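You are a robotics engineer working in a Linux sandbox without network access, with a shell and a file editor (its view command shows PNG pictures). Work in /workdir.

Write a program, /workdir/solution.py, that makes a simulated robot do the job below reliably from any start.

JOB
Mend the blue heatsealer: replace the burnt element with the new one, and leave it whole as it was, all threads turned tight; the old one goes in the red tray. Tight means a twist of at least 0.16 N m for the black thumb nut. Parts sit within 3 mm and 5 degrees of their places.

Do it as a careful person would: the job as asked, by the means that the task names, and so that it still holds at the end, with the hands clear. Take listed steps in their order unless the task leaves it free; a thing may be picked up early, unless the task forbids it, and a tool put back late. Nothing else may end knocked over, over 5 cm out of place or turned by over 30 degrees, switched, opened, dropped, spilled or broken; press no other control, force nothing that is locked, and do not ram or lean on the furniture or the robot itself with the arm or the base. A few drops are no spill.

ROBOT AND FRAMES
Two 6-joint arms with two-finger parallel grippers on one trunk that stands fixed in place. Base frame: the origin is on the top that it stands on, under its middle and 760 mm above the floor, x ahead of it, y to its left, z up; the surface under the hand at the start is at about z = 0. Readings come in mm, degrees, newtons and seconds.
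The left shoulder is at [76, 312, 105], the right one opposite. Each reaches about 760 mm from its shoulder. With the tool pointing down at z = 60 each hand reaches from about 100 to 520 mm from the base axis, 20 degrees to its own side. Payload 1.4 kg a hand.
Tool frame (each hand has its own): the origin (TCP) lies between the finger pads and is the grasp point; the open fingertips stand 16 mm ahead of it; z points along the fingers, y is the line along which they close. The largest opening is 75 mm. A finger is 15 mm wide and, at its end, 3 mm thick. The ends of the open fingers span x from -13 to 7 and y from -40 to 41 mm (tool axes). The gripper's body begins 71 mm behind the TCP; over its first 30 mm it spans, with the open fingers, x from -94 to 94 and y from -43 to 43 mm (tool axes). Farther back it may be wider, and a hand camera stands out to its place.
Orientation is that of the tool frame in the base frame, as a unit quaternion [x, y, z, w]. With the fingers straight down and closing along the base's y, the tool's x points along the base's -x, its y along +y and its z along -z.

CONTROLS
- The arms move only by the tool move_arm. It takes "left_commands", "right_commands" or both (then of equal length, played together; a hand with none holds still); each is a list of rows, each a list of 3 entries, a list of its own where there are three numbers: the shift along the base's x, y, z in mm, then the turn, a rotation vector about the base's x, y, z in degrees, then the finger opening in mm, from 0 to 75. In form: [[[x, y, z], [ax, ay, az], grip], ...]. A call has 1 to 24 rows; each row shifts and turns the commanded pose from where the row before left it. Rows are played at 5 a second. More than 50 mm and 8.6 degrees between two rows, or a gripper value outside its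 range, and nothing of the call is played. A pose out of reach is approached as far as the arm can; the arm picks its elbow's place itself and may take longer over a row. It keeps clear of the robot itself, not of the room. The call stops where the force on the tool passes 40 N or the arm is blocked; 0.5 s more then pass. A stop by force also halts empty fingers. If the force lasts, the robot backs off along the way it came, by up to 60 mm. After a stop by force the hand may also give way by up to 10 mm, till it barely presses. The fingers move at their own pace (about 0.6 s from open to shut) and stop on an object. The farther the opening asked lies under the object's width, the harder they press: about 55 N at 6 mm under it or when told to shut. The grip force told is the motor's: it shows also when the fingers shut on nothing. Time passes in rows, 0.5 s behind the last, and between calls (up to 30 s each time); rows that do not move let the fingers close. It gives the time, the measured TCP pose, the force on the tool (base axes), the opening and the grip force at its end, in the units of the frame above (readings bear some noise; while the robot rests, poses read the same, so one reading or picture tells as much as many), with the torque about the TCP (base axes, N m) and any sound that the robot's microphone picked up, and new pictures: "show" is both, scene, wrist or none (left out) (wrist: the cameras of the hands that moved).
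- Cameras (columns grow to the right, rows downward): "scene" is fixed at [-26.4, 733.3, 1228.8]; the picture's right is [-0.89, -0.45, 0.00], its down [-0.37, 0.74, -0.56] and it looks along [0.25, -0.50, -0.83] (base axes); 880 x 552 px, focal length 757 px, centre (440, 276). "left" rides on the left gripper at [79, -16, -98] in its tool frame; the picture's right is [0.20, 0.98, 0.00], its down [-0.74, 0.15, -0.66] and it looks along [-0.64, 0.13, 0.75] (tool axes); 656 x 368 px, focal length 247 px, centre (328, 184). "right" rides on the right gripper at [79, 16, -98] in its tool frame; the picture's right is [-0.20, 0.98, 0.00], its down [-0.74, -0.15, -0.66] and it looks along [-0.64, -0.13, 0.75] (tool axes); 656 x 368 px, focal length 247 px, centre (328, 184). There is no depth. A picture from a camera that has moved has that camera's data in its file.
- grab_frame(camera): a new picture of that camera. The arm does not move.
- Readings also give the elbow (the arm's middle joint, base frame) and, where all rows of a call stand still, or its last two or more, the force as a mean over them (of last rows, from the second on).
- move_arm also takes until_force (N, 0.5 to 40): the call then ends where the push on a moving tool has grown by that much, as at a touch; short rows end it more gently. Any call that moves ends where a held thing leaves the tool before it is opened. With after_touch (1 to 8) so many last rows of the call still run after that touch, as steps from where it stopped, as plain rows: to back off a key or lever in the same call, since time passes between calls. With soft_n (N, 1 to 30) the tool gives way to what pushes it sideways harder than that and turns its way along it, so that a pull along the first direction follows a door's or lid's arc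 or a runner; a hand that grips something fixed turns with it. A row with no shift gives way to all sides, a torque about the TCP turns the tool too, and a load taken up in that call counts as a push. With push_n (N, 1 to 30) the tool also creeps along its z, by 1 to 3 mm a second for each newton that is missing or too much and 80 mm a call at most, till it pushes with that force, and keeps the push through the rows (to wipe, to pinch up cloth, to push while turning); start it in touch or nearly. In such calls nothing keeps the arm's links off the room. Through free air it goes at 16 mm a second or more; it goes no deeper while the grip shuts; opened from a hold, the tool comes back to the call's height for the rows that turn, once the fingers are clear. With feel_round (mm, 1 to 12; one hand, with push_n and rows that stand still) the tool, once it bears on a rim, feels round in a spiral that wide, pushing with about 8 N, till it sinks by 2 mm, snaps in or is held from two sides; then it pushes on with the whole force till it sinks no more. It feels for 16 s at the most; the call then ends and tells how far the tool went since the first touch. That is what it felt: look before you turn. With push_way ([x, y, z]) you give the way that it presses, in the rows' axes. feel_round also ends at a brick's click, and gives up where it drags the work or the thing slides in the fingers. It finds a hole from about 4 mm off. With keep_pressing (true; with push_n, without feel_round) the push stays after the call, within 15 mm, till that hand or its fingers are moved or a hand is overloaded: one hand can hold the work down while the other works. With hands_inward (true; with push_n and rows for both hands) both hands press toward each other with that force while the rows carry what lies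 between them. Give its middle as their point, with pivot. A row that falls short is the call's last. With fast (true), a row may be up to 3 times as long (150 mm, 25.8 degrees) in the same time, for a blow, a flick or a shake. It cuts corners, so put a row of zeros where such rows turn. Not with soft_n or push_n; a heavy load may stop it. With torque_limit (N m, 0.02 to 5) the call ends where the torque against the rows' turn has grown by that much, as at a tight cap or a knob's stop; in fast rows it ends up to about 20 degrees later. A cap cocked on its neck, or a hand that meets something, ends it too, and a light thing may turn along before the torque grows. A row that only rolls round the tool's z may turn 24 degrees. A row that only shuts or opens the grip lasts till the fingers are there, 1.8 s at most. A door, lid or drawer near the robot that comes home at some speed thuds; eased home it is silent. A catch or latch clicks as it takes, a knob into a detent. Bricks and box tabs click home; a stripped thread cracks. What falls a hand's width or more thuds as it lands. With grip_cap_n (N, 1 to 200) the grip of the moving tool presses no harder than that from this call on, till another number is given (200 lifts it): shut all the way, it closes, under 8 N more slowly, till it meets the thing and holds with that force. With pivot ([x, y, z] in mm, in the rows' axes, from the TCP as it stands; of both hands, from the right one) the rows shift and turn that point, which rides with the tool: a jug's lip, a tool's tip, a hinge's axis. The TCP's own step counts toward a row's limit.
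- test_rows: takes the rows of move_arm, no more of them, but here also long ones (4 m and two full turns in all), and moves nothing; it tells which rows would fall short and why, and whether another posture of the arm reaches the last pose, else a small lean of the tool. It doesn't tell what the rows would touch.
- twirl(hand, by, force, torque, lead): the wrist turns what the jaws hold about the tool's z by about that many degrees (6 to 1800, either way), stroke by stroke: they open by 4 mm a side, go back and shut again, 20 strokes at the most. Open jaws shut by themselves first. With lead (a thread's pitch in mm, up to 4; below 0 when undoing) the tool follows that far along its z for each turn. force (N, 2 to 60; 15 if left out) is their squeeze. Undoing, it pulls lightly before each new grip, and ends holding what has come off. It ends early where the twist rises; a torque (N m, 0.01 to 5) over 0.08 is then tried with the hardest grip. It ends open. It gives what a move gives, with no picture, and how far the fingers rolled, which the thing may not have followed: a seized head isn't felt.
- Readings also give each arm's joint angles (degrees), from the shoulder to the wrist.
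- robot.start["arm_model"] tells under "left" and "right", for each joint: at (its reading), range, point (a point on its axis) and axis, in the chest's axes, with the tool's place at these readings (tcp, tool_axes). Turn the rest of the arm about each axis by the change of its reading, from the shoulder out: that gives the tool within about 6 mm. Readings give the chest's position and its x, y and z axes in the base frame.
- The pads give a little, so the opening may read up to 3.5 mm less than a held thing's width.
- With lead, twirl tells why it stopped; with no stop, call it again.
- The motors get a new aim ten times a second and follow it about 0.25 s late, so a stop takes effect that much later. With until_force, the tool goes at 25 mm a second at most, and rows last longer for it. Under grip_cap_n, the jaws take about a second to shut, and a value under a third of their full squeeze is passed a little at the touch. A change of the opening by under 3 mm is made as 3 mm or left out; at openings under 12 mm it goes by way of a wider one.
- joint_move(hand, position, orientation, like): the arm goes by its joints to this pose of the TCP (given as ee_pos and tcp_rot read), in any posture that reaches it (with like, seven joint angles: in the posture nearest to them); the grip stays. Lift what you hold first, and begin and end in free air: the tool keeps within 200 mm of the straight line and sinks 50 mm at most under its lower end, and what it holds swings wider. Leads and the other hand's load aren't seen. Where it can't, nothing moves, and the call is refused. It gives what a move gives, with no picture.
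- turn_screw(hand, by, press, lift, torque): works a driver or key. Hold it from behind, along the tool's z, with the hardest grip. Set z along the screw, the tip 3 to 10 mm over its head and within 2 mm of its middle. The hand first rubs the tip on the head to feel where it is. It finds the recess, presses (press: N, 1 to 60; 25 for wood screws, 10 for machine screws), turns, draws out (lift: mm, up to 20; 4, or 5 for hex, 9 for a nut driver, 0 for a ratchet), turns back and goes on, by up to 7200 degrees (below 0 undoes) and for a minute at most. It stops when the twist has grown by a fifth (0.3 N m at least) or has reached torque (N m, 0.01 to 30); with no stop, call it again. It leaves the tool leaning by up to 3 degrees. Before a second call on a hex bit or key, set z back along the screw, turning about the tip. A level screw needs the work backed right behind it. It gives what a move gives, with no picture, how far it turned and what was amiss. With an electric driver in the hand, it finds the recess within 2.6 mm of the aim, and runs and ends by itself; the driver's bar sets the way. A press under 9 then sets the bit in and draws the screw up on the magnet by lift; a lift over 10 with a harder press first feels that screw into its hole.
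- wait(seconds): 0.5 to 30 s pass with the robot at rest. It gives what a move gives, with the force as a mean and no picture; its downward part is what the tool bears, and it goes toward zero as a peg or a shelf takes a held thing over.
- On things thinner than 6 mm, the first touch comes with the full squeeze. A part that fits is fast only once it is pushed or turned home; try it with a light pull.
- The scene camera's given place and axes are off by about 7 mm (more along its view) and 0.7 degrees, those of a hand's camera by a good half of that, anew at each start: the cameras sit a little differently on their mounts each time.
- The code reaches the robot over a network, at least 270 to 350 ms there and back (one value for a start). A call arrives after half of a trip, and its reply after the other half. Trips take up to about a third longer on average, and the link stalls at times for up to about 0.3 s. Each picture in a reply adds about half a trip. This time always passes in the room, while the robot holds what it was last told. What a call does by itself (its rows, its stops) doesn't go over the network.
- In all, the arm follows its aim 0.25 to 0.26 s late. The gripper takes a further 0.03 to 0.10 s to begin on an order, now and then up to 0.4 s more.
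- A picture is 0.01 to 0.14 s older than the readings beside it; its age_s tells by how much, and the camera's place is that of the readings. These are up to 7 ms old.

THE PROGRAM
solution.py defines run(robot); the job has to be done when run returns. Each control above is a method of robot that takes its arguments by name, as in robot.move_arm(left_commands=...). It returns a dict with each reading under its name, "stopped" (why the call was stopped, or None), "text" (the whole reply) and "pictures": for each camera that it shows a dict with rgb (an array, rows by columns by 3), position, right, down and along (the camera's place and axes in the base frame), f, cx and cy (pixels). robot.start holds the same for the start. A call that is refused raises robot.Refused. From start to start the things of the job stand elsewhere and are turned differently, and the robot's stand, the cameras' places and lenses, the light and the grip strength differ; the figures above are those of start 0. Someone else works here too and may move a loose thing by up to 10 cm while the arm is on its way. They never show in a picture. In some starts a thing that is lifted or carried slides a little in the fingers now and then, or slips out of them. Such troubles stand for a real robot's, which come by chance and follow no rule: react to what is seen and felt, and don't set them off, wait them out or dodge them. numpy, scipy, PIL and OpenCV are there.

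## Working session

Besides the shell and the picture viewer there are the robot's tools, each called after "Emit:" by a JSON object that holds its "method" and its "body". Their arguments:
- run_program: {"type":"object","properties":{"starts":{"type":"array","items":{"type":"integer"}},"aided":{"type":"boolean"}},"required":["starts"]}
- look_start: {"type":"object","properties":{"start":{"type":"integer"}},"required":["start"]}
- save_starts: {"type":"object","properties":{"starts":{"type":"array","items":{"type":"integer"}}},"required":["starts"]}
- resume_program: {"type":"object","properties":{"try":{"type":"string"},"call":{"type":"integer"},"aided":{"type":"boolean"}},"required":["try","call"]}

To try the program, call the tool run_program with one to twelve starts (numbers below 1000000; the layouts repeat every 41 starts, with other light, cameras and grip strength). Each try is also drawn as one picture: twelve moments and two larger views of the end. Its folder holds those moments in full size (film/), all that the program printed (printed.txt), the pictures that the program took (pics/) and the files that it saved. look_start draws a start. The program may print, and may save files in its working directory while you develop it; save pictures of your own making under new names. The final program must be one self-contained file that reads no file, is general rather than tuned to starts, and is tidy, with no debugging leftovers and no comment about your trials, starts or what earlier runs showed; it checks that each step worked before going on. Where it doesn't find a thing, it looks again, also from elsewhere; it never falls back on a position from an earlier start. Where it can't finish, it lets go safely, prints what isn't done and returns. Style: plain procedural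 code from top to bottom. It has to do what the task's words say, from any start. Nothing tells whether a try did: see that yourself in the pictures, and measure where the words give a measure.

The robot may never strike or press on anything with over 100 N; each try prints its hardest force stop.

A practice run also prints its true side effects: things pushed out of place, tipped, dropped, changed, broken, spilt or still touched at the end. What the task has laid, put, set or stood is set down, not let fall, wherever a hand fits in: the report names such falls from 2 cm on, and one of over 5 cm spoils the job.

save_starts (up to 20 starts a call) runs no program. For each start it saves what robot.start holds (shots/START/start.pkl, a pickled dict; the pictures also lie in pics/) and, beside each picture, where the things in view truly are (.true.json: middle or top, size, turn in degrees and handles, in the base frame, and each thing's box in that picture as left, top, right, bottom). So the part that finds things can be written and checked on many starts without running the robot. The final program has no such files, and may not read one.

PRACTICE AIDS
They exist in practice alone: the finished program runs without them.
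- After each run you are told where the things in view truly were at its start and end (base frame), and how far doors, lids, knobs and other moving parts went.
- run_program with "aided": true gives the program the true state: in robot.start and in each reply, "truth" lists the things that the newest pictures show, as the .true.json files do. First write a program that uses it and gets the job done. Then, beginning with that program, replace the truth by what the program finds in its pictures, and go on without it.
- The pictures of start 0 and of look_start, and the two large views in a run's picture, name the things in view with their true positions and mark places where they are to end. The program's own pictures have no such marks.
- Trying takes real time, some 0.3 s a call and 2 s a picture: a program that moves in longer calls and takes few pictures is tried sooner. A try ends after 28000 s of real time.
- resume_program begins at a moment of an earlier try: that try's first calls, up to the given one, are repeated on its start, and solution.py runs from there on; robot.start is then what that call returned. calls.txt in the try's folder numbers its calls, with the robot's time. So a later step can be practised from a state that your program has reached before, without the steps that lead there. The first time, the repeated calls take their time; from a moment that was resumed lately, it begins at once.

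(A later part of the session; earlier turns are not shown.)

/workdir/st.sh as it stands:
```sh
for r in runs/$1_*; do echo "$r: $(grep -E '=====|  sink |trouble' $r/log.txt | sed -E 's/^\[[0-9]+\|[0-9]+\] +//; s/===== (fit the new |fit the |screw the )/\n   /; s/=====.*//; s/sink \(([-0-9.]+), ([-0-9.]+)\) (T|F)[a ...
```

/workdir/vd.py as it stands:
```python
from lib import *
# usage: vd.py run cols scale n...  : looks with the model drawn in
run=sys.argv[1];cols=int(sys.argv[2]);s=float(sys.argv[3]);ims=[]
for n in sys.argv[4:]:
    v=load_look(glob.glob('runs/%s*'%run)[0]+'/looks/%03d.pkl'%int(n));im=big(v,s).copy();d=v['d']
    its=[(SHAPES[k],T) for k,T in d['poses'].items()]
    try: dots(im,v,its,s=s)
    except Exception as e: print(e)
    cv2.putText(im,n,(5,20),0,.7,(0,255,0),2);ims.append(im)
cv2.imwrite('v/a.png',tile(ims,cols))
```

Emit:
{"method": "run_program", "body": {"starts": [25,26,30,34,35,37,38,39,104,131,134,117], "aided": true}}

```text
start 25: the program ran to its end; ended at 1216 s after 711 calls; force stops 0; side effects: none; picture: runs/037_start25/film.png
truly, at the start (base frame, mm): element middle [260.0, -80.0, 18.0], turned -90.0 degrees; brown element cover middle [400.0, 88.0, 65.0], turned -90.0 degrees; clamp frame middle [400.0, 88.0, 68.0], turned -90.0 degrees; black thumb nut middle [400.0, 202.0, 73.0], turned -90.0 degrees; black thumb nut middle [400.0, -26.0, 73.0], turned -90.0 degrees; burnt element middle [400.0, 88.0, 64.0], turned -90.0 degrees; scrap tray top [440.0, -220.0, 4.0], turned 0.0 degrees; blue heatsealer middle [394.0, 204.0, 167.0], turned -90.0 degrees; red tray middle [440.0, -220.0, 11.0], turned 0.0 degrees; leaflet middle [723.0, 34.0, 133.0], turned -86.0 degrees
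truly, at the end (base frame, mm): element middle [401.0, 87.0, 64.0], turned -90.0 degrees; brown element cover middle [401.0, 88.0, 65.0], turned -90.0 degrees; clamp frame middle [400.0, 87.0, 68.0], turned -90.0 degrees; black thumb nut middle [400.0, 202.0, 73.0], turned -60.0 degrees; black thumb nut middle [401.0, -26.0, 73.0], turned -162.0 degrees; burnt element middle [439.0, -221.0, 8.0], turned 180.0 degrees; scrap tray top [440.0, -220.0, 4.0], turned 0.0 degrees; red tray middle [440.0, -220.0, 11.0], turned 0.0 degrees; blue heatsealer middle [394.0, 203.0, 167.0], turned -90.0 degrees; filled white mailer middle [427.0, 891.0, 23.0], turned 90.0 degrees
[574] the end nut is tight at a reading of 0.34 N m
[709] the hinge nut is tight at a reading of 0.36 N m
[711] ALL DONE

start 26: the program ran to its end; ended at 1605 s after 858 calls; force stops 0; side effects: none; picture: runs/037_start26/film.png
truly, at the start (base frame, mm): element middle [260.0, -130.0, 18.0], turned -90.0 degrees; brown element cover middle [400.0, 38.0, 65.0], turned -90.0 degrees; clamp frame middle [400.0, 38.0, 68.0], turned -90.0 degrees; black thumb nut middle [400.0, -76.0, 73.0], turned -90.0 degrees; scrap tray top [440.0, -270.0, 4.0], turned 0.0 degrees; red tray middle [440.0, -270.0, 11.0], turned 0.0 degrees; blue heatsealer middle [394.0, 154.0, 167.0], turned -90.0 degrees; leaflet middle [659.0, 20.0, 133.0], turned -96.0 degrees; filled white mailer middle [427.0, 841.0, 23.0], turned 90.0 degrees
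truly, at the end (base frame, mm): element middle [400.0, 38.0, 64.0], turned -90.0 degrees; brown element cover middle [399.0, 38.0, 65.0], turned -90.0 degrees; clamp frame middle [400.0, 37.0, 68.0], turned -90.0 degrees; black thumb nut middle [400.0, 152.0, 73.0], turned -29.0 degrees; black thumb nut middle [400.0, -76.0, 73.0], turned -32.0 degrees; burnt element middle [440.0, -273.0, 8.0], turned -180.0 degrees; scrap tray top [441.0, -273.0, 4.0], turned 1.0 degrees; red tray middle [441.0, -273.0, 11.0], turned 1.0 degrees; filled white mailer middle [427.0, 841.0, 23.0], turned 90.0 degrees; blue heatsealer middle [394.0, 153.0, 167.0], turned -90.0 degrees
[514] the end nut is tight at a reading of 0.39 N m
[642] trouble: the hinge nut has stuck before it was down
[856] the hinge nut is tight at a reading of 0.35 N m
[858] ALL DONE

start 30: the program ran to its end; ended at 1200 s after 668 calls; force stops 0; side effects: none; picture: runs/037_start30/film.png
truly, at the start (base frame, mm): element middle [260.0, -80.0, 18.0], turned -90.0 degrees; brown element cover middle [400.0, 88.0, 65.0], turned -90.0 degrees; clamp frame middle [400.0, 88.0, 68.0], turned -90.0 degrees; black thumb nut middle [400.0, 202.0, 73.0], turned -90.0 degrees; black thumb nut middle [400.0, -26.0, 73.0], turned -90.0 degrees; burnt element middle [400.0, 88.0, 64.0], turned -90.0 degrees; scrap tray top [440.0, -220.0, 4.0], turned 0.0 degrees; blue heatsealer middle [394.0, 204.0, 167.0], turned -90.0 degrees; red tray middle [440.0, -220.0, 11.0], turned 0.0 degrees; leaflet middle [706.0, 49.0, 133.0], turned -85.0 degrees
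truly, at the end (base frame, mm): element middle [400.0, 88.0, 64.0], turned -90.0 degrees; brown element cover middle [400.0, 89.0, 65.0], turned -90.0 degrees; clamp frame middle [400.0, 88.0, 68.0], turned -90.0 degrees; black thumb nut middle [400.0, 202.0, 73.0], turned -100.0 degrees; black thumb nut middle [401.0, -26.0, 73.0], turned -110.0 degrees; burnt element middle [440.0, -220.0, 8.0], turned 180.0 degrees; scrap tray top [440.0, -220.0, 4.0], turned 0.0 degrees; red tray middle [440.0, -220.0, 11.0], turned 0.0 degrees; blue heatsealer middle [394.0, 203.0, 167.0], turned -90.0 degrees; filled white mailer middle [427.0, 891.0, 23.0], turned 90.0 degrees
[550] the end nut is tight at a reading of 0.36 N m
[666] the hinge nut is tight at a reading of 0.38 N m
[668] ALL DONE

start 34: the program ran to its end; ended at 1112 s after 587 calls; force stops 0; side effects: none; picture: runs/037_start34/film.png
truly, at the start (base frame, mm): element middle [260.0, -130.0, 18.0], turned -90.0 degrees; brown element cover middle [400.0, 38.0, 65.0], turned -90.0 degrees; clamp frame middle [400.0, 38.0, 68.0], turned -90.0 degrees; black thumb nut middle [400.0, 152.0, 73.0], turned -90.0 degrees; black thumb nut middle [400.0, -76.0, 73.0], turned -90.0 degrees; burnt element middle [400.0, 38.0, 64.0], turned -90.0 degrees; scrap tray top [440.0, -270.0, 4.0], turned 0.0 degrees; red tray middle [440.0, -270.0, 11.0], turned 0.0 degrees; blue heatsealer middle [394.0, 154.0, 167.0], turned -90.0 degrees; leaflet middle [668.0, 19.0, 133.0], turned -104.0 degrees; filled white mailer middle [427.0, 841.0, 23.0], turned 90.0 degrees
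truly, at the end (base frame, mm): element middle [400.0, 38.0, 64.0], turned -90.0 degrees; brown element cover middle [401.0, 38.0, 65.0], turned -90.0 degrees; clamp frame middle [400.0, 38.0, 68.0], turned -90.0 degrees; black thumb nut middle [400.0, 152.0, 73.0], turned -144.0 degrees; black thumb nut middle [401.0, -76.0, 73.0], turned -42.0 degrees; burnt element middle [440.0, -270.0, 8.0], turned -180.0 degrees; scrap tray top [440.0, -270.0, 4.0], turned 0.0 degrees; red tray middle [440.0, -270.0, 11.0], turned 0.0 degrees; filled white mailer middle [427.0, 841.0, 23.0], turned 90.0 degrees; blue heatsealer middle [394.0, 153.0, 167.0], turned -90.0 degrees
[467] the end nut is tight at a reading of 0.35 N m
[585] the hinge nut is tight at a reading of 0.40 N m
[587] ALL DONE

start 35: the program ran to its end; ended at 1222 s after 667 calls; force stops 0; side effects: none; picture: runs/037_start35/film.png
truly, at the start (base frame, mm): element middle [260.0, -130.0, 18.0], turned -90.0 degrees; brown element cover middle [400.0, 38.0, 65.0], turned -90.0 degrees; clamp frame middle [400.0, 38.0, 68.0], turned -90.0 degrees; black thumb nut middle [400.0, 152.0, 73.0], turned -90.0 degrees; black thumb nut middle [400.0, -76.0, 73.0], turned -90.0 degrees; burnt element middle [400.0, 38.0, 64.0], turned -90.0 degrees; scrap tray top [440.0, -270.0, 4.0], turned 0.0 degrees; red tray middle [440.0, -270.0, 11.0], turned 0.0 degrees; blue heatsealer middle [394.0, 154.0, 167.0], turned -90.0 degrees; leaflet middle [676.0, 21.0, 133.0], turned -95.0 degrees; filled white mailer middle [427.0, 841.0, 23.0], turned 90.0 degrees
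truly, at the end (base frame, mm): element middle [401.0, 39.0, 64.0], turned -90.0 degrees; brown element cover middle [400.0, 39.0, 65.0], turned -90.0 degrees; clamp frame middle [399.0, 38.0, 68.0], turned -90.0 degrees; black thumb nut middle [400.0, 152.0, 73.0], turned -64.0 degrees; black thumb nut middle [400.0, -76.0, 73.0], turned -44.0 degrees; burnt element middle [440.0, -269.0, 8.0], turned 180.0 degrees; scrap tray top [440.0, -270.0, 4.0], turned 0.0 degrees; red tray middle [440.0, -270.0, 11.0], turned 0.0 degrees; filled white mailer middle [427.0, 841.0, 23.0], turned 90.0 degrees; blue heatsealer middle [394.0, 153.0, 167.0], turned -90.0 degrees
[557] the end nut is tight at a reading of 0.38 N m
[665] the hinge nut is tight at a reading of 0.36 N m
[667] ALL DONE

start 37: the program ran to its end; ended at 1215 s after 624 calls; force stops 0; side effects: none; picture: runs/037_start37/film.png
truly, at the start (base frame, mm): element middle [260.0, -130.0, 18.0], turned -90.0 degrees; brown element cover middle [400.0, 38.0, 65.0], turned -90.0 degrees; clamp frame middle [400.0, 38.0, 68.0], turned -90.0 degrees; black thumb nut middle [400.0, 152.0, 73.0], turned -90.0 degrees; black thumb nut middle [400.0, -76.0, 73.0], turned -90.0 degrees; burnt element middle [400.0, 38.0, 64.0], turned -90.0 degrees; scrap tray top [440.0, -270.0, 4.0], turned 0.0 degrees; red tray middle [440.0, -270.0, 11.0], turned 0.0 degrees; blue heatsealer middle [394.0, 154.0, 167.0], turned -90.0 degrees; leaflet middle [681.0, -13.0, 133.0], turned -89.0 degrees; filled white mailer middle [427.0, 841.0, 23.0], turned 90.0 degrees
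truly, at the end (base frame, mm): element middle [400.0, 38.0, 64.0], turned -90.0 degrees; brown element cover middle [400.0, 38.0, 65.0], turned -90.0 degrees; clamp frame middle [400.0, 37.0, 68.0], turned -90.0 degrees; black thumb nut middle [400.0, 152.0, 73.0], turned -156.0 degrees; black thumb nut middle [400.0, -76.0, 73.0], turned -47.0 degrees; burnt element middle [441.0, -271.0, 8.0], turned 180.0 degrees; scrap tray top [440.0, -270.0, 4.0], turned 0.0 degrees; red tray middle [440.0, -270.0, 11.0], turned 0.0 degrees; filled white mailer middle [427.0, 841.0, 23.0], turned 90.0 degrees
[488] the end nut is tight at a reading of 0.42 N m
[509] trouble: the hinge nut has to be gripped anew
[622] the hinge nut is tight at a reading of 0.36 N m
[624] ALL DONE

start 38: the program ran to its end; ended at 1161 s after 611 calls; force stops 0; side effects: none; picture: runs/037_start38/film.png
truly, at the start (base frame, mm): element middle [260.0, -130.0, 18.0], turned -90.0 degrees; brown element cover middle [400.0, 38.0, 65.0], turned -90.0 degrees; clamp frame middle [400.0, 38.0, 68.0], turned -90.0 degrees; black thumb nut middle [400.0, 152.0, 73.0], turned -90.0 degrees; black thumb nut middle [400.0, -76.0, 73.0], turned -90.0 degrees; burnt element middle [400.0, 38.0, 64.0], turned -90.0 degrees; scrap tray top [440.0, -270.0, 4.0], turned 0.0 degrees; red tray middle [440.0, -270.0, 11.0], turned 0.0 degrees; leaflet middle [707.0, -93.0, 133.0], turned -96.0 degrees; blue heatsealer middle [394.0, 154.0, 167.0], turned -90.0 degrees; filled white mailer middle [427.0, 841.0, 23.0], turned 90.0 degrees
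truly, at the end (base frame, mm): element middle [400.0, 39.0, 64.0], turned -90.0 degrees; brown element cover middle [400.0, 38.0, 65.0], turned -90.0 degrees; clamp frame middle [400.0, 38.0, 68.0], turned -90.0 degrees; black thumb nut middle [400.0, 152.0, 73.0], turned -121.0 degrees; black thumb nut middle [400.0, -76.0, 73.0], turned -158.0 degrees; burnt element middle [442.0, -272.0, 8.0], turned -180.0 degrees; scrap tray top [441.0, -272.0, 4.0], turned 0.0 degrees; red tray middle [441.0, -272.0, 11.0], turned 0.0 degrees; filled white mailer middle [427.0, 841.0, 23.0], turned 90.0 degrees; blue heatsealer middle [394.0, 153.0, 167.0], turned -90.0 degrees
[327] trouble: the frame slipped out of the fingers
[493] the end nut is tight at a reading of 0.34 N m
[609] the hinge nut is tight at a reading of 0.39 N m
[611] ALL DONE

start 39: the program ran to its end; ended at 1177 s after 658 calls; force stops 0; side effects: none; picture: runs/037_start39/film.png
truly, at the start (base frame, mm): element middle [260.0, -130.0, 18.0], turned -90.0 degrees; brown element cover middle [400.0, 38.0, 65.0], turned -90.0 degrees; clamp frame middle [400.0, 38.0, 68.0], turned -90.0 degrees; black thumb nut middle [400.0, 152.0, 73.0], turned -90.0 degrees; black thumb nut middle [400.0, -76.0, 73.0], turned -90.0 degrees; burnt element middle [400.0, 38.0, 64.0], turned -90.0 degrees; scrap tray top [440.0, -270.0, 4.0], turned 0.0 degrees; red tray middle [440.0, -270.0, 11.0], turned 0.0 degrees; blue heatsealer middle [394.0, 154.0, 167.0], turned -90.0 degrees; leaflet middle [655.0, 19.0, 133.0], turned -89.0 degrees; filled white mailer middle [427.0, 841.0, 23.0], turned 90.0 degrees
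truly, at the end (base frame, mm): element middle [400.0, 37.0, 64.0], turned -90.0 degrees; brown element cover middle [400.0, 37.0, 65.0], turned -90.0 degrees; clamp frame middle [401.0, 37.0, 68.0], turned -90.0 degrees; black thumb nut middle [400.0, 152.0, 73.0], turned -63.0 degrees; black thumb nut middle [400.0, -76.0, 73.0], turned -42.0 degrees; burnt element middle [440.0, -270.0, 8.0], turned -180.0 degrees; scrap tray top [440.0, -270.0, 4.0], turned 0.0 degrees; red tray middle [440.0, -270.0, 11.0], turned 0.0 degrees; filled white mailer middle [427.0, 841.0, 23.0], turned 90.0 degrees; blue heatsealer middle [394.0, 153.0, 167.0], turned -90.0 degrees
[509] the end nut is tight at a reading of 0.41 N m
[656] the hinge nut is tight at a reading of 0.34 N m
[658] ALL DONE

start 104: the program ran to its end; ended at 1094 s after 595 calls; force stops 0; side effects: none; picture: runs/037_start104/film.png
truly, at the start (base frame, mm): element middle [210.0, -80.0, 18.0], turned -90.0 degrees; brown element cover middle [350.0, 88.0, 65.0], turned -90.0 degrees; clamp frame middle [350.0, 88.0, 68.0], turned -90.0 degrees; black thumb nut middle [350.0, 202.0, 73.0], turned -90.0 degrees; black thumb nut middle [350.0, -26.0, 73.0], turned -90.0 degrees; burnt element middle [350.0, 88.0, 64.0], turned -90.0 degrees; scrap tray top [390.0, -220.0, 4.0], turned 0.0 degrees; red tray middle [390.0, -220.0, 11.0], turned 0.0 degrees; blue heatsealer middle [344.0, 204.0, 167.0], turned -90.0 degrees; bead basin middle [726.0, 456.0, 36.0], turned -84.0 degrees; bag of mixed beads middle [726.0, 456.0, 20.0], turned 90.0 degrees; leaflet middle [681.0, 31.0, 133.0], turned -89.0 degrees; bag of mixed beads middle [737.0, 474.0, 55.0], turned 140.0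 degrees
truly, at the end (base frame, mm): element middle [351.0, 88.0, 64.0], turned -90.0 degrees; brown element cover middle [350.0, 88.0, 65.0], turned -90.0 degrees; clamp frame middle [350.0, 88.0, 68.0], turned -90.0 degrees; black thumb nut middle [350.0, 202.0, 73.0], turned -61.0 degrees; black thumb nut middle [350.0, -26.0, 73.0], turned -130.0 degrees; burnt element middle [390.0, -219.0, 8.0], turned -180.0 degrees; red tray middle [390.0, -220.0, 11.0], turned 0.0 degrees; blue heatsealer middle [344.0, 203.0, 167.0], turned -90.0 degrees
[491] the end nut is tight at a reading of 0.39 N m
[594] the hinge nut is tight at a reading of 0.36 N m
[595] ALL DONE

start 131: the program ran to its end; ended at 1168 s after 644 calls; force stops 0; side effects: none; picture: runs/037_start131/film.png
truly, at the start (base frame, mm): element middle [210.0, -230.0, 18.0], turned -90.0 degrees; brown element cover middle [350.0, -62.0, 65.0], turned -90.0 degrees; clamp frame middle [350.0, -62.0, 68.0], turned -90.0 degrees; black thumb nut middle [350.0, 52.0, 73.0], turned -90.0 degrees; black thumb nut middle [350.0, -176.0, 73.0], turned -90.0 degrees; burnt element middle [350.0, -62.0, 64.0], turned -90.0 degrees; scrap tray top [390.0, -370.0, 4.0], turned 0.0 degrees; red tray middle [390.0, -370.0, 11.0], turned 0.0 degrees; leaflet middle [542.0, -80.0, 133.0], turned -97.0 degrees; blue heatsealer middle [344.0, 54.0, 167.0], turned -90.0 degrees; bead basin middle [726.0, 306.0, 36.0], turned -84.0 degrees; bag of mixed beads middle [726.0, 306.0, 20.0], turned 90.0 degrees; bag of mixed beads middle [737.0, 324.0, 55.0], turned 140.0 degrees; cream flask middle [722.0, 472.0, 73.0], turned 90.0 degrees; filled white mailer middle [377.0, 741.0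, 23.0], turned 90.0 degrees
truly, at the end (base frame, mm): element middle [351.0, -61.0, 64.0], turned -90.0 degrees; brown element cover middle [351.0, -62.0, 65.0], turned -90.0 degrees; clamp frame middle [351.0, -62.0, 68.0], turned -90.0 degrees; black thumb nut middle [350.0, 52.0, 73.0], turned -67.0 degrees; black thumb nut middle [350.0, -176.0, 73.0], turned -26.0 degrees; burnt element middle [389.0, -370.0, 8.0], turned 180.0 degrees; scrap tray top [390.0, -370.0, 4.0], turned 0.0 degrees; red tray middle [390.0, -370.0, 11.0], turned 0.0 degrees; filled white mailer middle [377.0, 741.0, 23.0], turned 90.0 degrees; leaflet middle [542.0, -80.0, 133.0], turned -97.0 degrees
[485] the end nut is tight at a reading of 0.37 N m
[642] the hinge nut is tight at a reading of 0.34 N m
[644] ALL DONE

start 134: the program ran to its end; ended at 1706 s after 561 calls; force stops 0; side effects: none; picture: runs/037_start134/film.png
truly, at the start (base frame, mm): element middle [260.0, -130.0, 18.0], turned -90.0 degrees; brown element cover middle [400.0, 38.0, 65.0], turned -90.0 degrees; clamp frame middle [400.0, 38.0, 68.0], turned -90.0 degrees; black thumb nut middle [400.0, 152.0, 73.0], turned -90.0 degrees; black thumb nut middle [400.0, -76.0, 73.0], turned -90.0 degrees; scrap tray top [440.0, -270.0, 4.0], turned 0.0 degrees; red tray middle [440.0, -270.0, 11.0], turned 0.0 degrees; blue heatsealer middle [394.0, 154.0, 167.0], turned -90.0 degrees; leaflet middle [684.0, 20.0, 133.0], turned -77.0 degrees; filled white mailer middle [427.0, 841.0, 23.0], turned 90.0 degrees
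truly, at the end (base frame, mm): element middle [260.0, -130.0, 18.0], turned -90.0 degrees; brown element cover middle [308.0, 65.0, 5.0], turned -92.0 degrees; clamp frame middle [232.0, 133.0, 6.0], turned -90.0 degrees; black thumb nut middle [304.0, 225.0, 8.0], turned -88.0 degrees; black thumb nut middle [390.0, -152.0, 8.0], turned -12.0 degrees; burnt element middle [400.0, 38.0, 64.0], turned -90.0 degrees; scrap tray top [440.0, -270.0, 4.0], turned 0.0 degrees; blue heatsealer middle [394.0, 153.0, 167.0], turned -90.0 degrees; filled white mailer middle [427.0, 841.0, 23.0], turned 90.0 degrees
[218] trouble: the cover slipped out of the fingers
[260] trouble: the right hand cannot get at the cover
[319] trouble: the cover is nowhere to be seen
[373] trouble: the cover is nowhere to be seen
[423] trouble: the cover is nowhere to be seen
[474] trouble: the cover is nowhere to be seen
[561] Traceback (most recent call last):
  File "solution.py", line 1941, in run
    if not persist(step,world['arms'][hand],name): print('NOT DONE',index);break
           ~~~~~~~^^^^^^^^^^^^^^^^^^^^^^^^^^^^^^^
  File "solution.py", line 1931, in persist
    checkpoint(str(i));LOG('=====',STEPS[i][0]);return _persist(step,arm,name)
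                                                       ~~~~~~~~^^^^^^^^^^^^^^^
  File "solution.py", line 1802, in persist
    step(arm, name)
    ~~~~^^^^^^^^^^^
  File "solution.py", line 1711, in take_off
    approach(arm, name)
    ~~~~~~~~^^^^^^^^^^^
  File "solution.py", line 1329, in approach
    find(arm, name)
    ~~~~^^^^^^^^^^^
  File "solution.py", line 1238, in find
    if go_to_see(arm, point, turn) and search_part(sight(arm), name, 200, point) and look_again(arm, name, turn):
                                                   ~~~~~^^^^^
  File "solution.py", line 1065, in sight
    view = look(arm)
  File "solution.py", line 1856, in look
    v=_look(arm);DEV['n']+=1;v['n']=DEV['n']
  File "solution.py", line 799, in look
    view = make_view(snapshot(arm), true_pose(arm) @ arm["mount"])
                     ~~~~~~~~^^^^^
  File "solution.py", line 795, in snapshot
    return send(arm, [arm["command"]], show="wrist")["pictures"][arm["hand"]]
           ~~~~^^^^^^^^^^^^^^^^^^^^^^^^^^^^^^^^^^^^^
  File "solution.py", line 1886, in g
    r=f(*a,**k);m=after(r,b,*a,**k)
  File "solution.py", line 704, in send
    reply = world["robot"].move_arm(**{arm["hand"] + "_commands": rows}, **options)
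  File "solution.py", line 1871, in g
    assert DEV['last'].get('time',0)<CAP,'time cap'
           ^^^^^^^^^^^^^^^^^^^^^^^^^^^^^
AssertionError: time cap

start 117: the program ran to its end; ended at 1129 s after 627 calls; force stops 0; side effects: none; picture: runs/037_start117/film.png
truly, at the start (base frame, mm): element middle [260.0, -130.0, 18.0], turned -90.0 degrees; brown element cover middle [400.0, 38.0, 65.0], turned -90.0 degrees; clamp frame middle [400.0, 38.0, 68.0], turned -90.0 degrees; black thumb nut middle [400.0, 152.0, 73.0], turned -90.0 degrees; black thumb nut middle [400.0, -76.0, 73.0], turned -90.0 degrees; burnt element middle [400.0, 38.0, 64.0], turned -90.0 degrees; scrap tray top [440.0, -270.0, 4.0], turned 0.0 degrees; red tray middle [440.0, -270.0, 11.0], turned 0.0 degrees; blue heatsealer middle [394.0, 154.0, 167.0], turned -90.0 degrees; leaflet middle [676.0, 21.0, 133.0], turned -95.0 degrees; filled white mailer middle [427.0, 841.0, 23.0], turned 90.0 degrees
truly, at the end (base frame, mm): element middle [400.0, 38.0, 64.0], turned -90.0 degrees; brown element cover middle [400.0, 37.0, 65.0], turned -90.0 degrees; clamp frame middle [400.0, 38.0, 68.0], turned -90.0 degrees; black thumb nut middle [400.0, 152.0, 73.0], turned -62.0 degrees; black thumb nut middle [400.0, -76.0, 73.0], turned -39.0 degrees; burnt element middle [438.0, -271.0, 8.0], turned 180.0 degrees; scrap tray top [440.0, -270.0, 4.0], turned 0.0 degrees; red tray middle [440.0, -270.0, 11.0], turned 0.0 degrees; filled white mailer middle [427.0, 841.0, 23.0], turned 90.0 degrees
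[502] the end nut is tight at a reading of 0.39 N m
[625] the hinge nut is tight at a reading of 0.36 N m
[627] ALL DONE
```

```bash
cd /workdir; sh st.sh 037; grep -n -B14 -A60 "cover slipped" runs/037_start134/log.txt | cut -c1-200; grep -B8 -A6 "has stuck" runs/037_start26/log.txt | cut -c1-200; grep -B8 "gripped anew" runs/037_start37/log.txt | cut -c1-220
```

```text
runs/037_start104:  element T8 T7 T8 cover T9 T7 T4 frame T6 T6 T9 end nut on T9 T2 hinge nut on T7 T2 
runs/037_start117:  element T8 T7 T9 cover T8 T8 T4 frame T10 T7 T13 end nut on T7 T2 hinge nut on T7 T2 
runs/037_start131:  element T8 T7 T6 cover T49 T9 T3 frame T8 T8 T11 end nut on T7 T4 hinge nut on T10 T43 
runs/037_start134:  !! the cover slipped out of the fingers !! the right hand cannot get at the cover !! the cover is nowhere to be seen !! the cover is nowhere to be seen !! the cover is nowhere to be seen !! the cover is nowhere to be seen checkpoint(str(i));LOG(' 
runs/037_start25:  element T5 T8 T8 cover T8 T10 T4 frame T10 T7 T15 end nut on T8 T4 hinge nut on T8 T4 
runs/037_start26:  element T7 T10 T6 cover T10 T10 T3 frame T10 T5 T31 end nut on T8 T2 hinge nut on T7 T4 !! the hinge nut has stuck before it was down T9 T4 
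runs/037_start30:  element T7 T9 T9 cover T10 T8 T4 frame T10 T5 T10 end nut on T26 T4 hinge nut on T8 T4 
runs/037_start34:  element T7 T8 T6 cover T8 T9 T1 frame T8 T9 T10 end nut on T5 T2 hinge nut on T5 T3 
runs/037_start35:  element T27 T8 T7 cover T24 T7 T4 frame T8 T9 T15 end nut on T7 T4 hinge nut on T7 T2 
runs/037_start37:  element T7 T5 T5 cover T9 T8 T4 frame T10 T8 T10 end nut on T5 T3 hinge nut on !! the hinge nut has to be gripped anew T8 T3 
runs/037_start38:  element T7 T8 T5 cover T8 T8 T2 frame !! the frame slipped out of the fingers T7 T9 T10 end nut on T9 T4 hinge nut on T6 T2 
runs/037_start39:  element T6 T5 T8 cover T27 T9 T3 frame T8 T8 T10 end nut on T9 T1 hinge nut on T21 T3 
136-[199|430]   look 31 sealer sp 2.3 [ 0.1  0.4 -0.6  0.1 -0.3 -0.1] 0.91 n192
137-[199|430]     check frame True 0.99 n284 (94.7 168.2 0.1|0.1 -0.0 -0.1) [([232.0, 133.0, 6.0], -90.0, 0)]
138-[199|430] == checkpoint 4 call 199 look 31
139-[199|430] ===== take the cover off
140-[199|430]   grip cover x -45 pitch 20 at (0.0 0.0 60.0|0.0 0.0 0.0)
141-[199|430]   plan 4
142-[201|436]   look 32 sealer sp 2.1 [-0.2 -0.2 -0.4  0.   0.2 -0.1] 0.95 n329
143-[201|436]     check cover True 0.98 n173 (0.4 -0.0 59.7|0.3 -0.1 0.0) [([400.0, 38.0, 65.0], -90.0, 0)]
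144-[203|439]   look 33 sealer sp 1.9 [-0.2 -0.3  0.4  0.   0.   0. ] 0.92 n321
145-[203|439]     check cover True 0.93 n145 (0.4 -0.0 59.8|0.4 -0.1 0.1) [([400.0, 38.0, 65.0], -90.0, 0)]
146-[217|456]   look 34 sealer sp 2.0 [-0.2 -0.1  0.3 -0.1 -0.  -0. ] 0.84 n138
147-[217|456]     held cover 0.90 n95 (0.5 -1.1 78.0|0.3 0.1 0.0) slid [ 0.1 -0.4 -0.6  0.2  0.   0.1] [([401.0, 38.0, 83.0], -90.0, 0)]
148-[217|456]   took cover opening 16.4 {16 calls}
149-[218|460]    <stopped in row 9 (right hand): the held thing left the tool; the commanded pose is now the measured one>
150:[218|460] ## trouble: the cover slipped out of the fingers
151-[222|466]   look 35 sealer sp 2.3 [-0.2  0.2  0.2 -0.1 -0.2 -0. ] 0.93 n475
152-[222|466]     SEARCH cover None [([308.0, 65.0, 5.0], -92.0, 180)] {4s cpu}
153-[224|473]   look 36 sealer sp 2.0 [ 1.  -0.   0.1  0.2  0.3  0.2] 0.90 n233
154-[224|473]     SEARCH cover None [([308.0, 65.0, 5.0], -92.0, 180)] {4s cpu}
155-[226|482]   look 37 sealer sp 2.4 [ 0.6  0.6 -0.7  0.  -0.1 -0.3] 0.94 n353
156-[226|482]     SEARCH cover None [([308.0, 65.0, 5.0], -92.0, 180)] {4s cpu}
157-[228|490]   look 38 sealer sp 2.0 [-0.4  0.2  0.2  0.  -0.  -0.2] 0.95 n452
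158-[228|490]     SEARCH cover None [([308.0, 65.0, 5.0], -92.0, 180)] {4s cpu}
159-[230|497]   look 39 sealer sp 2.5 [-0.  -0.2  0.9  0.1  0.2  0. ] 0.89 n308
160-[230|497]     SEARCH cover None [([308.0, 65.0, 5.0], -92.0, 180)] {3s cpu}
161-[232|504]   look 40 sealer sp 2.2 [-0.1  0.1  0.5 -0.1  0.3  0. ] 0.93 n438
162-[232|504]     SEARCH cover None [([308.0, 65.0, 5.0], -92.0, 180)]
163-[234|510]   look 41 sealer sp 2.2 [-0.4  0.2  0.8 -0.2  0.1  0.1] 0.95 n322
164-[234|510]     SEARCH cover None [([308.0, 65.0, 5.0], -92.0, 180)] {3s cpu}
165-[236|517]   look 42 sealer sp 1.9 [ 0.  -0.2  0.2  0.1  0.2  0.1] 0.91 n337
166-[236|517]     SEARCH cover None [([308.0, 65.0, 5.0], -92.0, 180)] {3s cpu}
167-[238|524]   look 43 sealer sp 2.5 [ 0.  -0.7  0.7  0.1 -0.   0.1] 0.90 n292
168-[238|524]     SEARCH cover None [([308.0, 65.0, 5.0], -92.0, 180)]
169-[240|531]   look 44 sealer sp 2.3 [ 0.8 -0.2 -0.6  0.1 -0.  -0.1] 0.91 n280
170-[240|531]     SEARCH cover None [([308.0, 65.0, 5.0], -92.0, 180)] {4s cpu}
171-[242|539]   look 45 sealer sp 2.0 [-0.1 -0.2  0.5 -0.1 -0.   0. ] 0.87 n501
172-[242|539]     SEARCH cover None [([308.0, 65.0, 5.0], -92.0, 180)]
173-[244|545]   look 46 sealer sp 2.0 [-0.1 -0.1 -0.1  0.  -0.   0.1] 0.97 n306
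174-[244|545]     SEARCH cover None [([308.0, 65.0, 5.0], -92.0, 180)] {3s cpu}
175-[246|553]   look 47 sealer sp 2.3 [ 0.4  0.1  0.3  0.   0.  -0. ] 0.87 n201
176-[246|553]     SEARCH cover None [([308.0, 65.0, 5.0], -92.0, 180)] {3s cpu}
177-[248|560]   look 48 sealer sp 2.6 [-0.6  0.7  0.7  0.1 -0.1  0.2] 1.00 n17
178-[248|560]     SEARCH cover None [([308.0, 65.0, 5.0], -92.0, 180)] {3s cpu}
179-[250|568]   look 49 sealer sp 1.8 [ 0.1 -0.4 -0.1 -0.  -0.   0.1] 0.97 n377
180-[250|568]     SEARCH cover (2.3 90.1 16.8|-46.0 -3.3 175.2) [([308.0, 65.0, 5.0], -92.0, 180)] {3s cpu}
181-[252|575]   look 50 sealer sp 2.1 [ 0.1  0.6  0.  -0.1 -0.1 -0.1] 0.92 n356
182-[252|575]     SEARCH cover (28.2 97.3 4.4|22.9 2.7 -4.3) [([308.0, 65.0, 5.0], -92.0, 180)] {3s cpu}
183-[254|584]   look 51 sealer sp 2.1 [ 0.4 -0.2  0.7  0.   0.1  0.1] 0.90 n287
184-[254|584]     SEARCH cover None [([308.0, 65.0, 5.0], -92.0, 180)] {3s cpu}
185-[256|592]   look 52 sealer sp 2.0 [-0.1 -0.6  0.6 -0.1  0.1 -0. ] 0.95 n421
186-[256|592]     SEARCH cover None [([308.0, 65.0, 5.0], -92.0, 180)]
187-[258|598]   look 53 sealer sp 1.8 [ 0.   0.1 -0.1 -0.1  0.1  0. ] 0.97 n243
188-[258|598]     SEARCH cover (-168.3 136.7 -1.9|0.7 -0.3 0.2) [([308.0, 65.0, 5.0], -92.0, 180)] {3s cpu}
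189-[260|605]   look 54 sealer sp 2.2 [-0.4  0.9 -0.5 -0.  -0.1 -0.1] 0.97 n353
190-[260|605]     SEARCH cover (-158.2 132.9 -1.1|0.4 -0.3 0.3) [([308.0, 65.0, 5.0], -92.0, 180)] {3s cpu}
191-[260|605] ## trouble: the right hand cannot get at the cover
192-[262|613]   look 55 sealer sp 1.9 [ 0.3 -0.1  0.4  0.  -0.1 -0. ] 0.97 n325
193-[262|613]     SEARCH cover None [([308.0, 65.0, 5.0], -92.0, 180)] {3s cpu}
194-[264|620]   look 56 sealer sp 1.9 [ 0.1 -0.2  0.   0.1  0.1  0. ] 0.87 n231
195-[264|620]     SEARCH cover (20.8 90.5 0.9|-0.6 0.1 177.5) [([308.0, 65.0, 5.0], -92.0, 180)] {3s cpu}
196-[266|627]   look 57 sealer sp 2.0 [-0.3 -0.   0.1 -0.  -0.1 -0. ] 0.90 n427
197-[266|627]     SEARCH cover None [([308.0, 65.0, 5.0], -92.0, 180)] {3s cpu}
198-[268|636]   look 58 sealer sp 2.5 [ 0.1 -0.4  1.5  0.1 -0.1 -0. ] 0.96 n117
199-[268|636]     SEARCH cover None [([308.0, 65.0, 5.0], -92.0, 180)] {3s cpu}
200-[271|648]   look 59 sealer sp 2.0 [-0.1  0.5 -0.2 -0.1 -0.2 -0.1] 0.94 n346
201-[271|648]     SEARCH cover None [([308.0, 65.0, 5.0], -92.0, 180)] {3s cpu}
202-[273|655]   look 60 sealer sp 1.9 [ 0.4 -0.   0.4  0.   0.   0. ] 0.93 n339
203-[273|655]     SEARCH cover None [([308.0, 65.0, 5.0], -92.0, 180)] {3s cpu}
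204-[275|661]   look 61 sealer sp 1.8 [-0.2 -0.3 -0.2  0.   0.1  0.1] 0.98 n313
205-[275|661]     SEARCH cover None [([308.0, 65.0, 5.0], -92.0, 180)] {3s cpu}
206-[277|667]   look 62 sealer sp 1.8 [ 0.4 -0.3  0.1  0.1 -0.1 -0. ] 0.94 n351
207-[277|667]     SEARCH cover (-0.6 106.4 15.4|18.4 8.0 -7.8) [([308.0, 65.0, 5.0], -92.0, 180)] {3s cpu}
208-[279|674]   look 63 sealer sp 2.0 [-0.1  0.5 -0.1 -0.1  0.  -0.1] 0.94 n354
209-[279|674]     SEARCH cover None [([308.0, 65.0, 5.0], -92.0, 180)] {3s cpu}
210-[281|682]   look 64 sealer sp 2.0 [ 0.1 -0.4  0.3  0.1  0.1 -0.1] 0.92 n357
[633|1182]       swing 47>-73 shut [-0.9  0.2  0.8 99.4] F [ 0.7  1.4 -0.7] M -0.11 o 24.1 {1 calls}
[634|1183]       swing 26>22 shut [-1.  -0.2  0.6  2.2] F [-1.9  0.7 -0.1] M 0.25 o 24.1 {1 calls}
[635|1184]       swing 22>18 shut [-1.3 -0.7  1.1  2.3] F [-1.2 -0.9  0.4] M 0.28 o 24.1 {1 calls}
[636|1186]       swing 18>14 shut [-1.5 -0.4  0.7  2.9] F [-0.9 -0.4  1.5] M 0.29 o 24.1 {1 calls}
[637|1187]       swing 14>10 shut [-1.4 -0.5  0.7  3.1] F [-1.  -0.9  0. ] M 0.31 o 24.1 {1 calls}
[638|1188]       swing 10>6 shut [-1.6 -0.5  0.7  3.2] F [-0.6  0.3  1.8] M 0.38 o 24.1 {1 calls}
[639|1189]       swing 6>9 shut [-1.2 -0.  -0.2  0.2] F [-0.1  0.9  3. ] M -0.02 o 24.1 {1 calls}
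[642|1193]   look 95 sealer sp 1.9 [ 0.2 -0.7  0.1  0.1  0.3 -0. ] 0.73 n273
[642|1193] ## trouble: the hinge nut has stuck before it was down
[644|1196]   span -73 47
[646|1199]   look 96 sealer sp 1.9 [ 0.1  0.  -0.2 -0.   0.2 -0.2] 0.82 n508
[646|1199]     check hinge nut True 0.96 n56 (114.7 0.7 65.0|0.0 0.1 -86.5) [([400.0, 152.0, 73.0], -60.0, 0), ([400.0, -76.0, 73.0], -32.0, 0)]
[647|1202]       swing -13>47 open [-2.9 -1.  -1.1  0.5] F [-0.5 -0.8 -1.2] M -0.02 o 34.0 {1 calls}
[648|1203]   look 97 sealer sp 1.8 [ 0.5 -0.6 -0.2  0.   0.2  0. ] 0.87 n182
[649|1207]       swing 47>-73 open [ 0.9 -1.1 -1.1  0.5] F [-0.1 -0.7 -0.2] M 0.01 o 34.0 {1 calls}
[501|963]   plan 4
[503|975]   look 88 sealer sp 3.1 [ 1.4 -0.6 -0.   0.2 -0.1 -0.2] 0.83 n145
[503|975]     check hinge nut True 0.82 n42 (185.6 100.3 6.7|0.1 -44.0 -78.4) [([297.0, 222.0, 10.0], -99.0, 41), ([400.0, -76.0, 73.0], -47.0, 0)]
[505|978]   look 89 sealer sp 2.1 [ 0.5 -0.8 -0.1  0.2 -0.1 -0. ] 0.77 n183
[505|978]     check hinge nut True 0.82 n47 (185.5 100.7 5.8|-0.1 -43.8 -78.3) [([297.0, 222.0, 10.0], -99.0, 41), ([400.0, -76.0, 73.0], -47.0, 0)]
[509|984]   look 90 sealer sp 2.1 [0.7 0.3 0.2 0.3 0.  0.1] 0.72 n159
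[509|984]     held hinge nut 0.84 n34 (185.4 99.3 14.7|-1.2 -44.4 -77.6) slid [ 0.4  0.5 -0.6 -0.1  0.  -0. ] [([298.0, 223.0, 20.0], -98.0, 42), ([400.0, -76.0, 73.0], -47.0, 0)]
[509|984]   took hinge nut opening 24.5 {6 calls}
[509|984] ## trouble: the hinge nut has to be gripped anew
```

```bash
cd /workdir; for r in runs/0[12][0-9]_* runs/03[37]_*; do grep -B3 -A2 "slipped out" $r/log.txt 2>/dev/null | grep -E "stopped in|slipped|SEARCH|took|carried" | cut -c1-150 | sed "s|^|${r#runs/} |"; done | head -70; python vd.py 037_start134 2 1.4 35 37 49 50
```

```text
018_start18 [59|161]    <stopped in row 4 (right hand): the held thing left the tool; the commanded pose is now the measured one>
018_start18 [59|161] ## trouble: the end nut slipped out of the fingers
018_start18 [63|167]     SEARCH end nut (-195.7 25.1 0.6|0.1 0.0 -29.7) [([350.0, 102.0, 73.0], -90.0, 0), ([326.0, -208.0, 8.0], -2.0, 0)]
018_start22 [1922|2502]    <stopped in row 5 (right hand): the held thing left the tool; the commanded pose is now the measured one>
018_start22 [1922|2502] ## trouble: the new element slipped out of the fingers
021_start1 [148|334]    <stopped in row 15 (left hand): the held thing left the tool; the commanded pose is now the measured one>
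021_start1 [148|334] ## trouble: the hinge nut slipped out of the fingers
021_start1 [150|337]     SEARCH hinge nut (133.5 94.4 -0.5|-0.0 0.0 -15.6) [([305.0, 172.0, 8.0], 0.0, 0), ([390.0, -152.0, 8.0], -20.0, 0)]
021_start3 [535|991]   took hinge nut opening 24.8 {6 calls}
021_start3 [537|999]    <stopped in row 1 (left hand): the held thing left the tool; the commanded pose is now the measured one>
021_start3 [537|999] ## trouble: the hinge nut slipped out of the fingers
021_start5 [149|348]    <stopped in row 17 (left hand): the held thing left the tool; the commanded pose is now the measured one>
021_start5 [149|348] ## trouble: the hinge nut slipped out of the fingers
021_start5 [153|355]     SEARCH hinge nut (178.7 112.6 -0.3|-0.1 0.0 -103.3) [([286.0, 217.0, 8.0], -172.0, 0), ([390.0, -152.0, 8.0], -114.0, 0)]
021_start5 [334|660]   took frame opening 47.3 {16 calls}
021_start5 [335|664]    <stopped in row 4 (right hand): the held thing left the tool; the commanded pose is now the measured one>
021_start5 [335|664] ## trouble: the frame slipped out of the fingers
021_start5 [339|670]     SEARCH frame (90.5 179.2 0.4|0.1 0.1 0.0) [([221.0, 129.0, 6.0], -90.0, 0)] {5s cpu}
021_start7 [435|745]    <stopped in row 3 (right hand): the held thing left the tool; the commanded pose is now the measured one>
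021_start7 [435|745] ## trouble: the new element slipped out of the fingers
024_start32 [152|352]    <head pan, tilt: [-16.4, 62.4] | stopped in row 24 (left hand): the held thing left the tool; the commanded pose is now the measured one>
024_start32 [152|352] ## trouble: the hinge nut slipped out of the fingers
033_start17 [66|162]    <stopped in row 5 (right hand): the held thing left the tool; the commanded pose is now the measured one>
033_start17 [66|162] ## trouble: the end nut slipped out of the fingers
033_start17 [70|168]     SEARCH end nut (-191.2 6.1 0.2|-0.3 -0.1 -117.0) [([400.0, 152.0, 73.0], -90.0, 0), ([394.0, -153.0, 8.0], -19.0, 0)] {4s cpu}
033_start17 [162|384]    <stopped in row 1 (right hand): the held thing left the tool; the commanded pose is now the measured one>
033_start17 [162|384] ## trouble: the frame slipped out of the fingers
033_start17 [166|391]     SEARCH frame None [([400.0, 37.0, 68.0], -90.0, 0)]
037_start134 [217|456]   took cover opening 16.4 {16 calls}
037_start134 [218|460]    <stopped in row 9 (right hand): the held thing left the tool; the commanded pose is now the measured one>
037_start134 [218|460] ## trouble: the cover slipped out of the fingers
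037_start134 [222|466]     SEARCH cover None [([308.0, 65.0, 5.0], -92.0, 180)] {4s cpu}
037_start38 [326|628]   took frame opening 47.3 {7 calls}
037_start38 [327|634]    <stopped in row 13 (right hand): the held thing left the tool; the commanded pose is now the measured one>
037_start38 [327|634] ## trouble: the frame slipped out of the fingers
037_start38 [329|637]     SEARCH frame (51.4 95.0 -0.1|-0.2 -0.1 -179.3) [([305.0, 89.0, 6.0], -89.0, 0)] {4s cpu}
```

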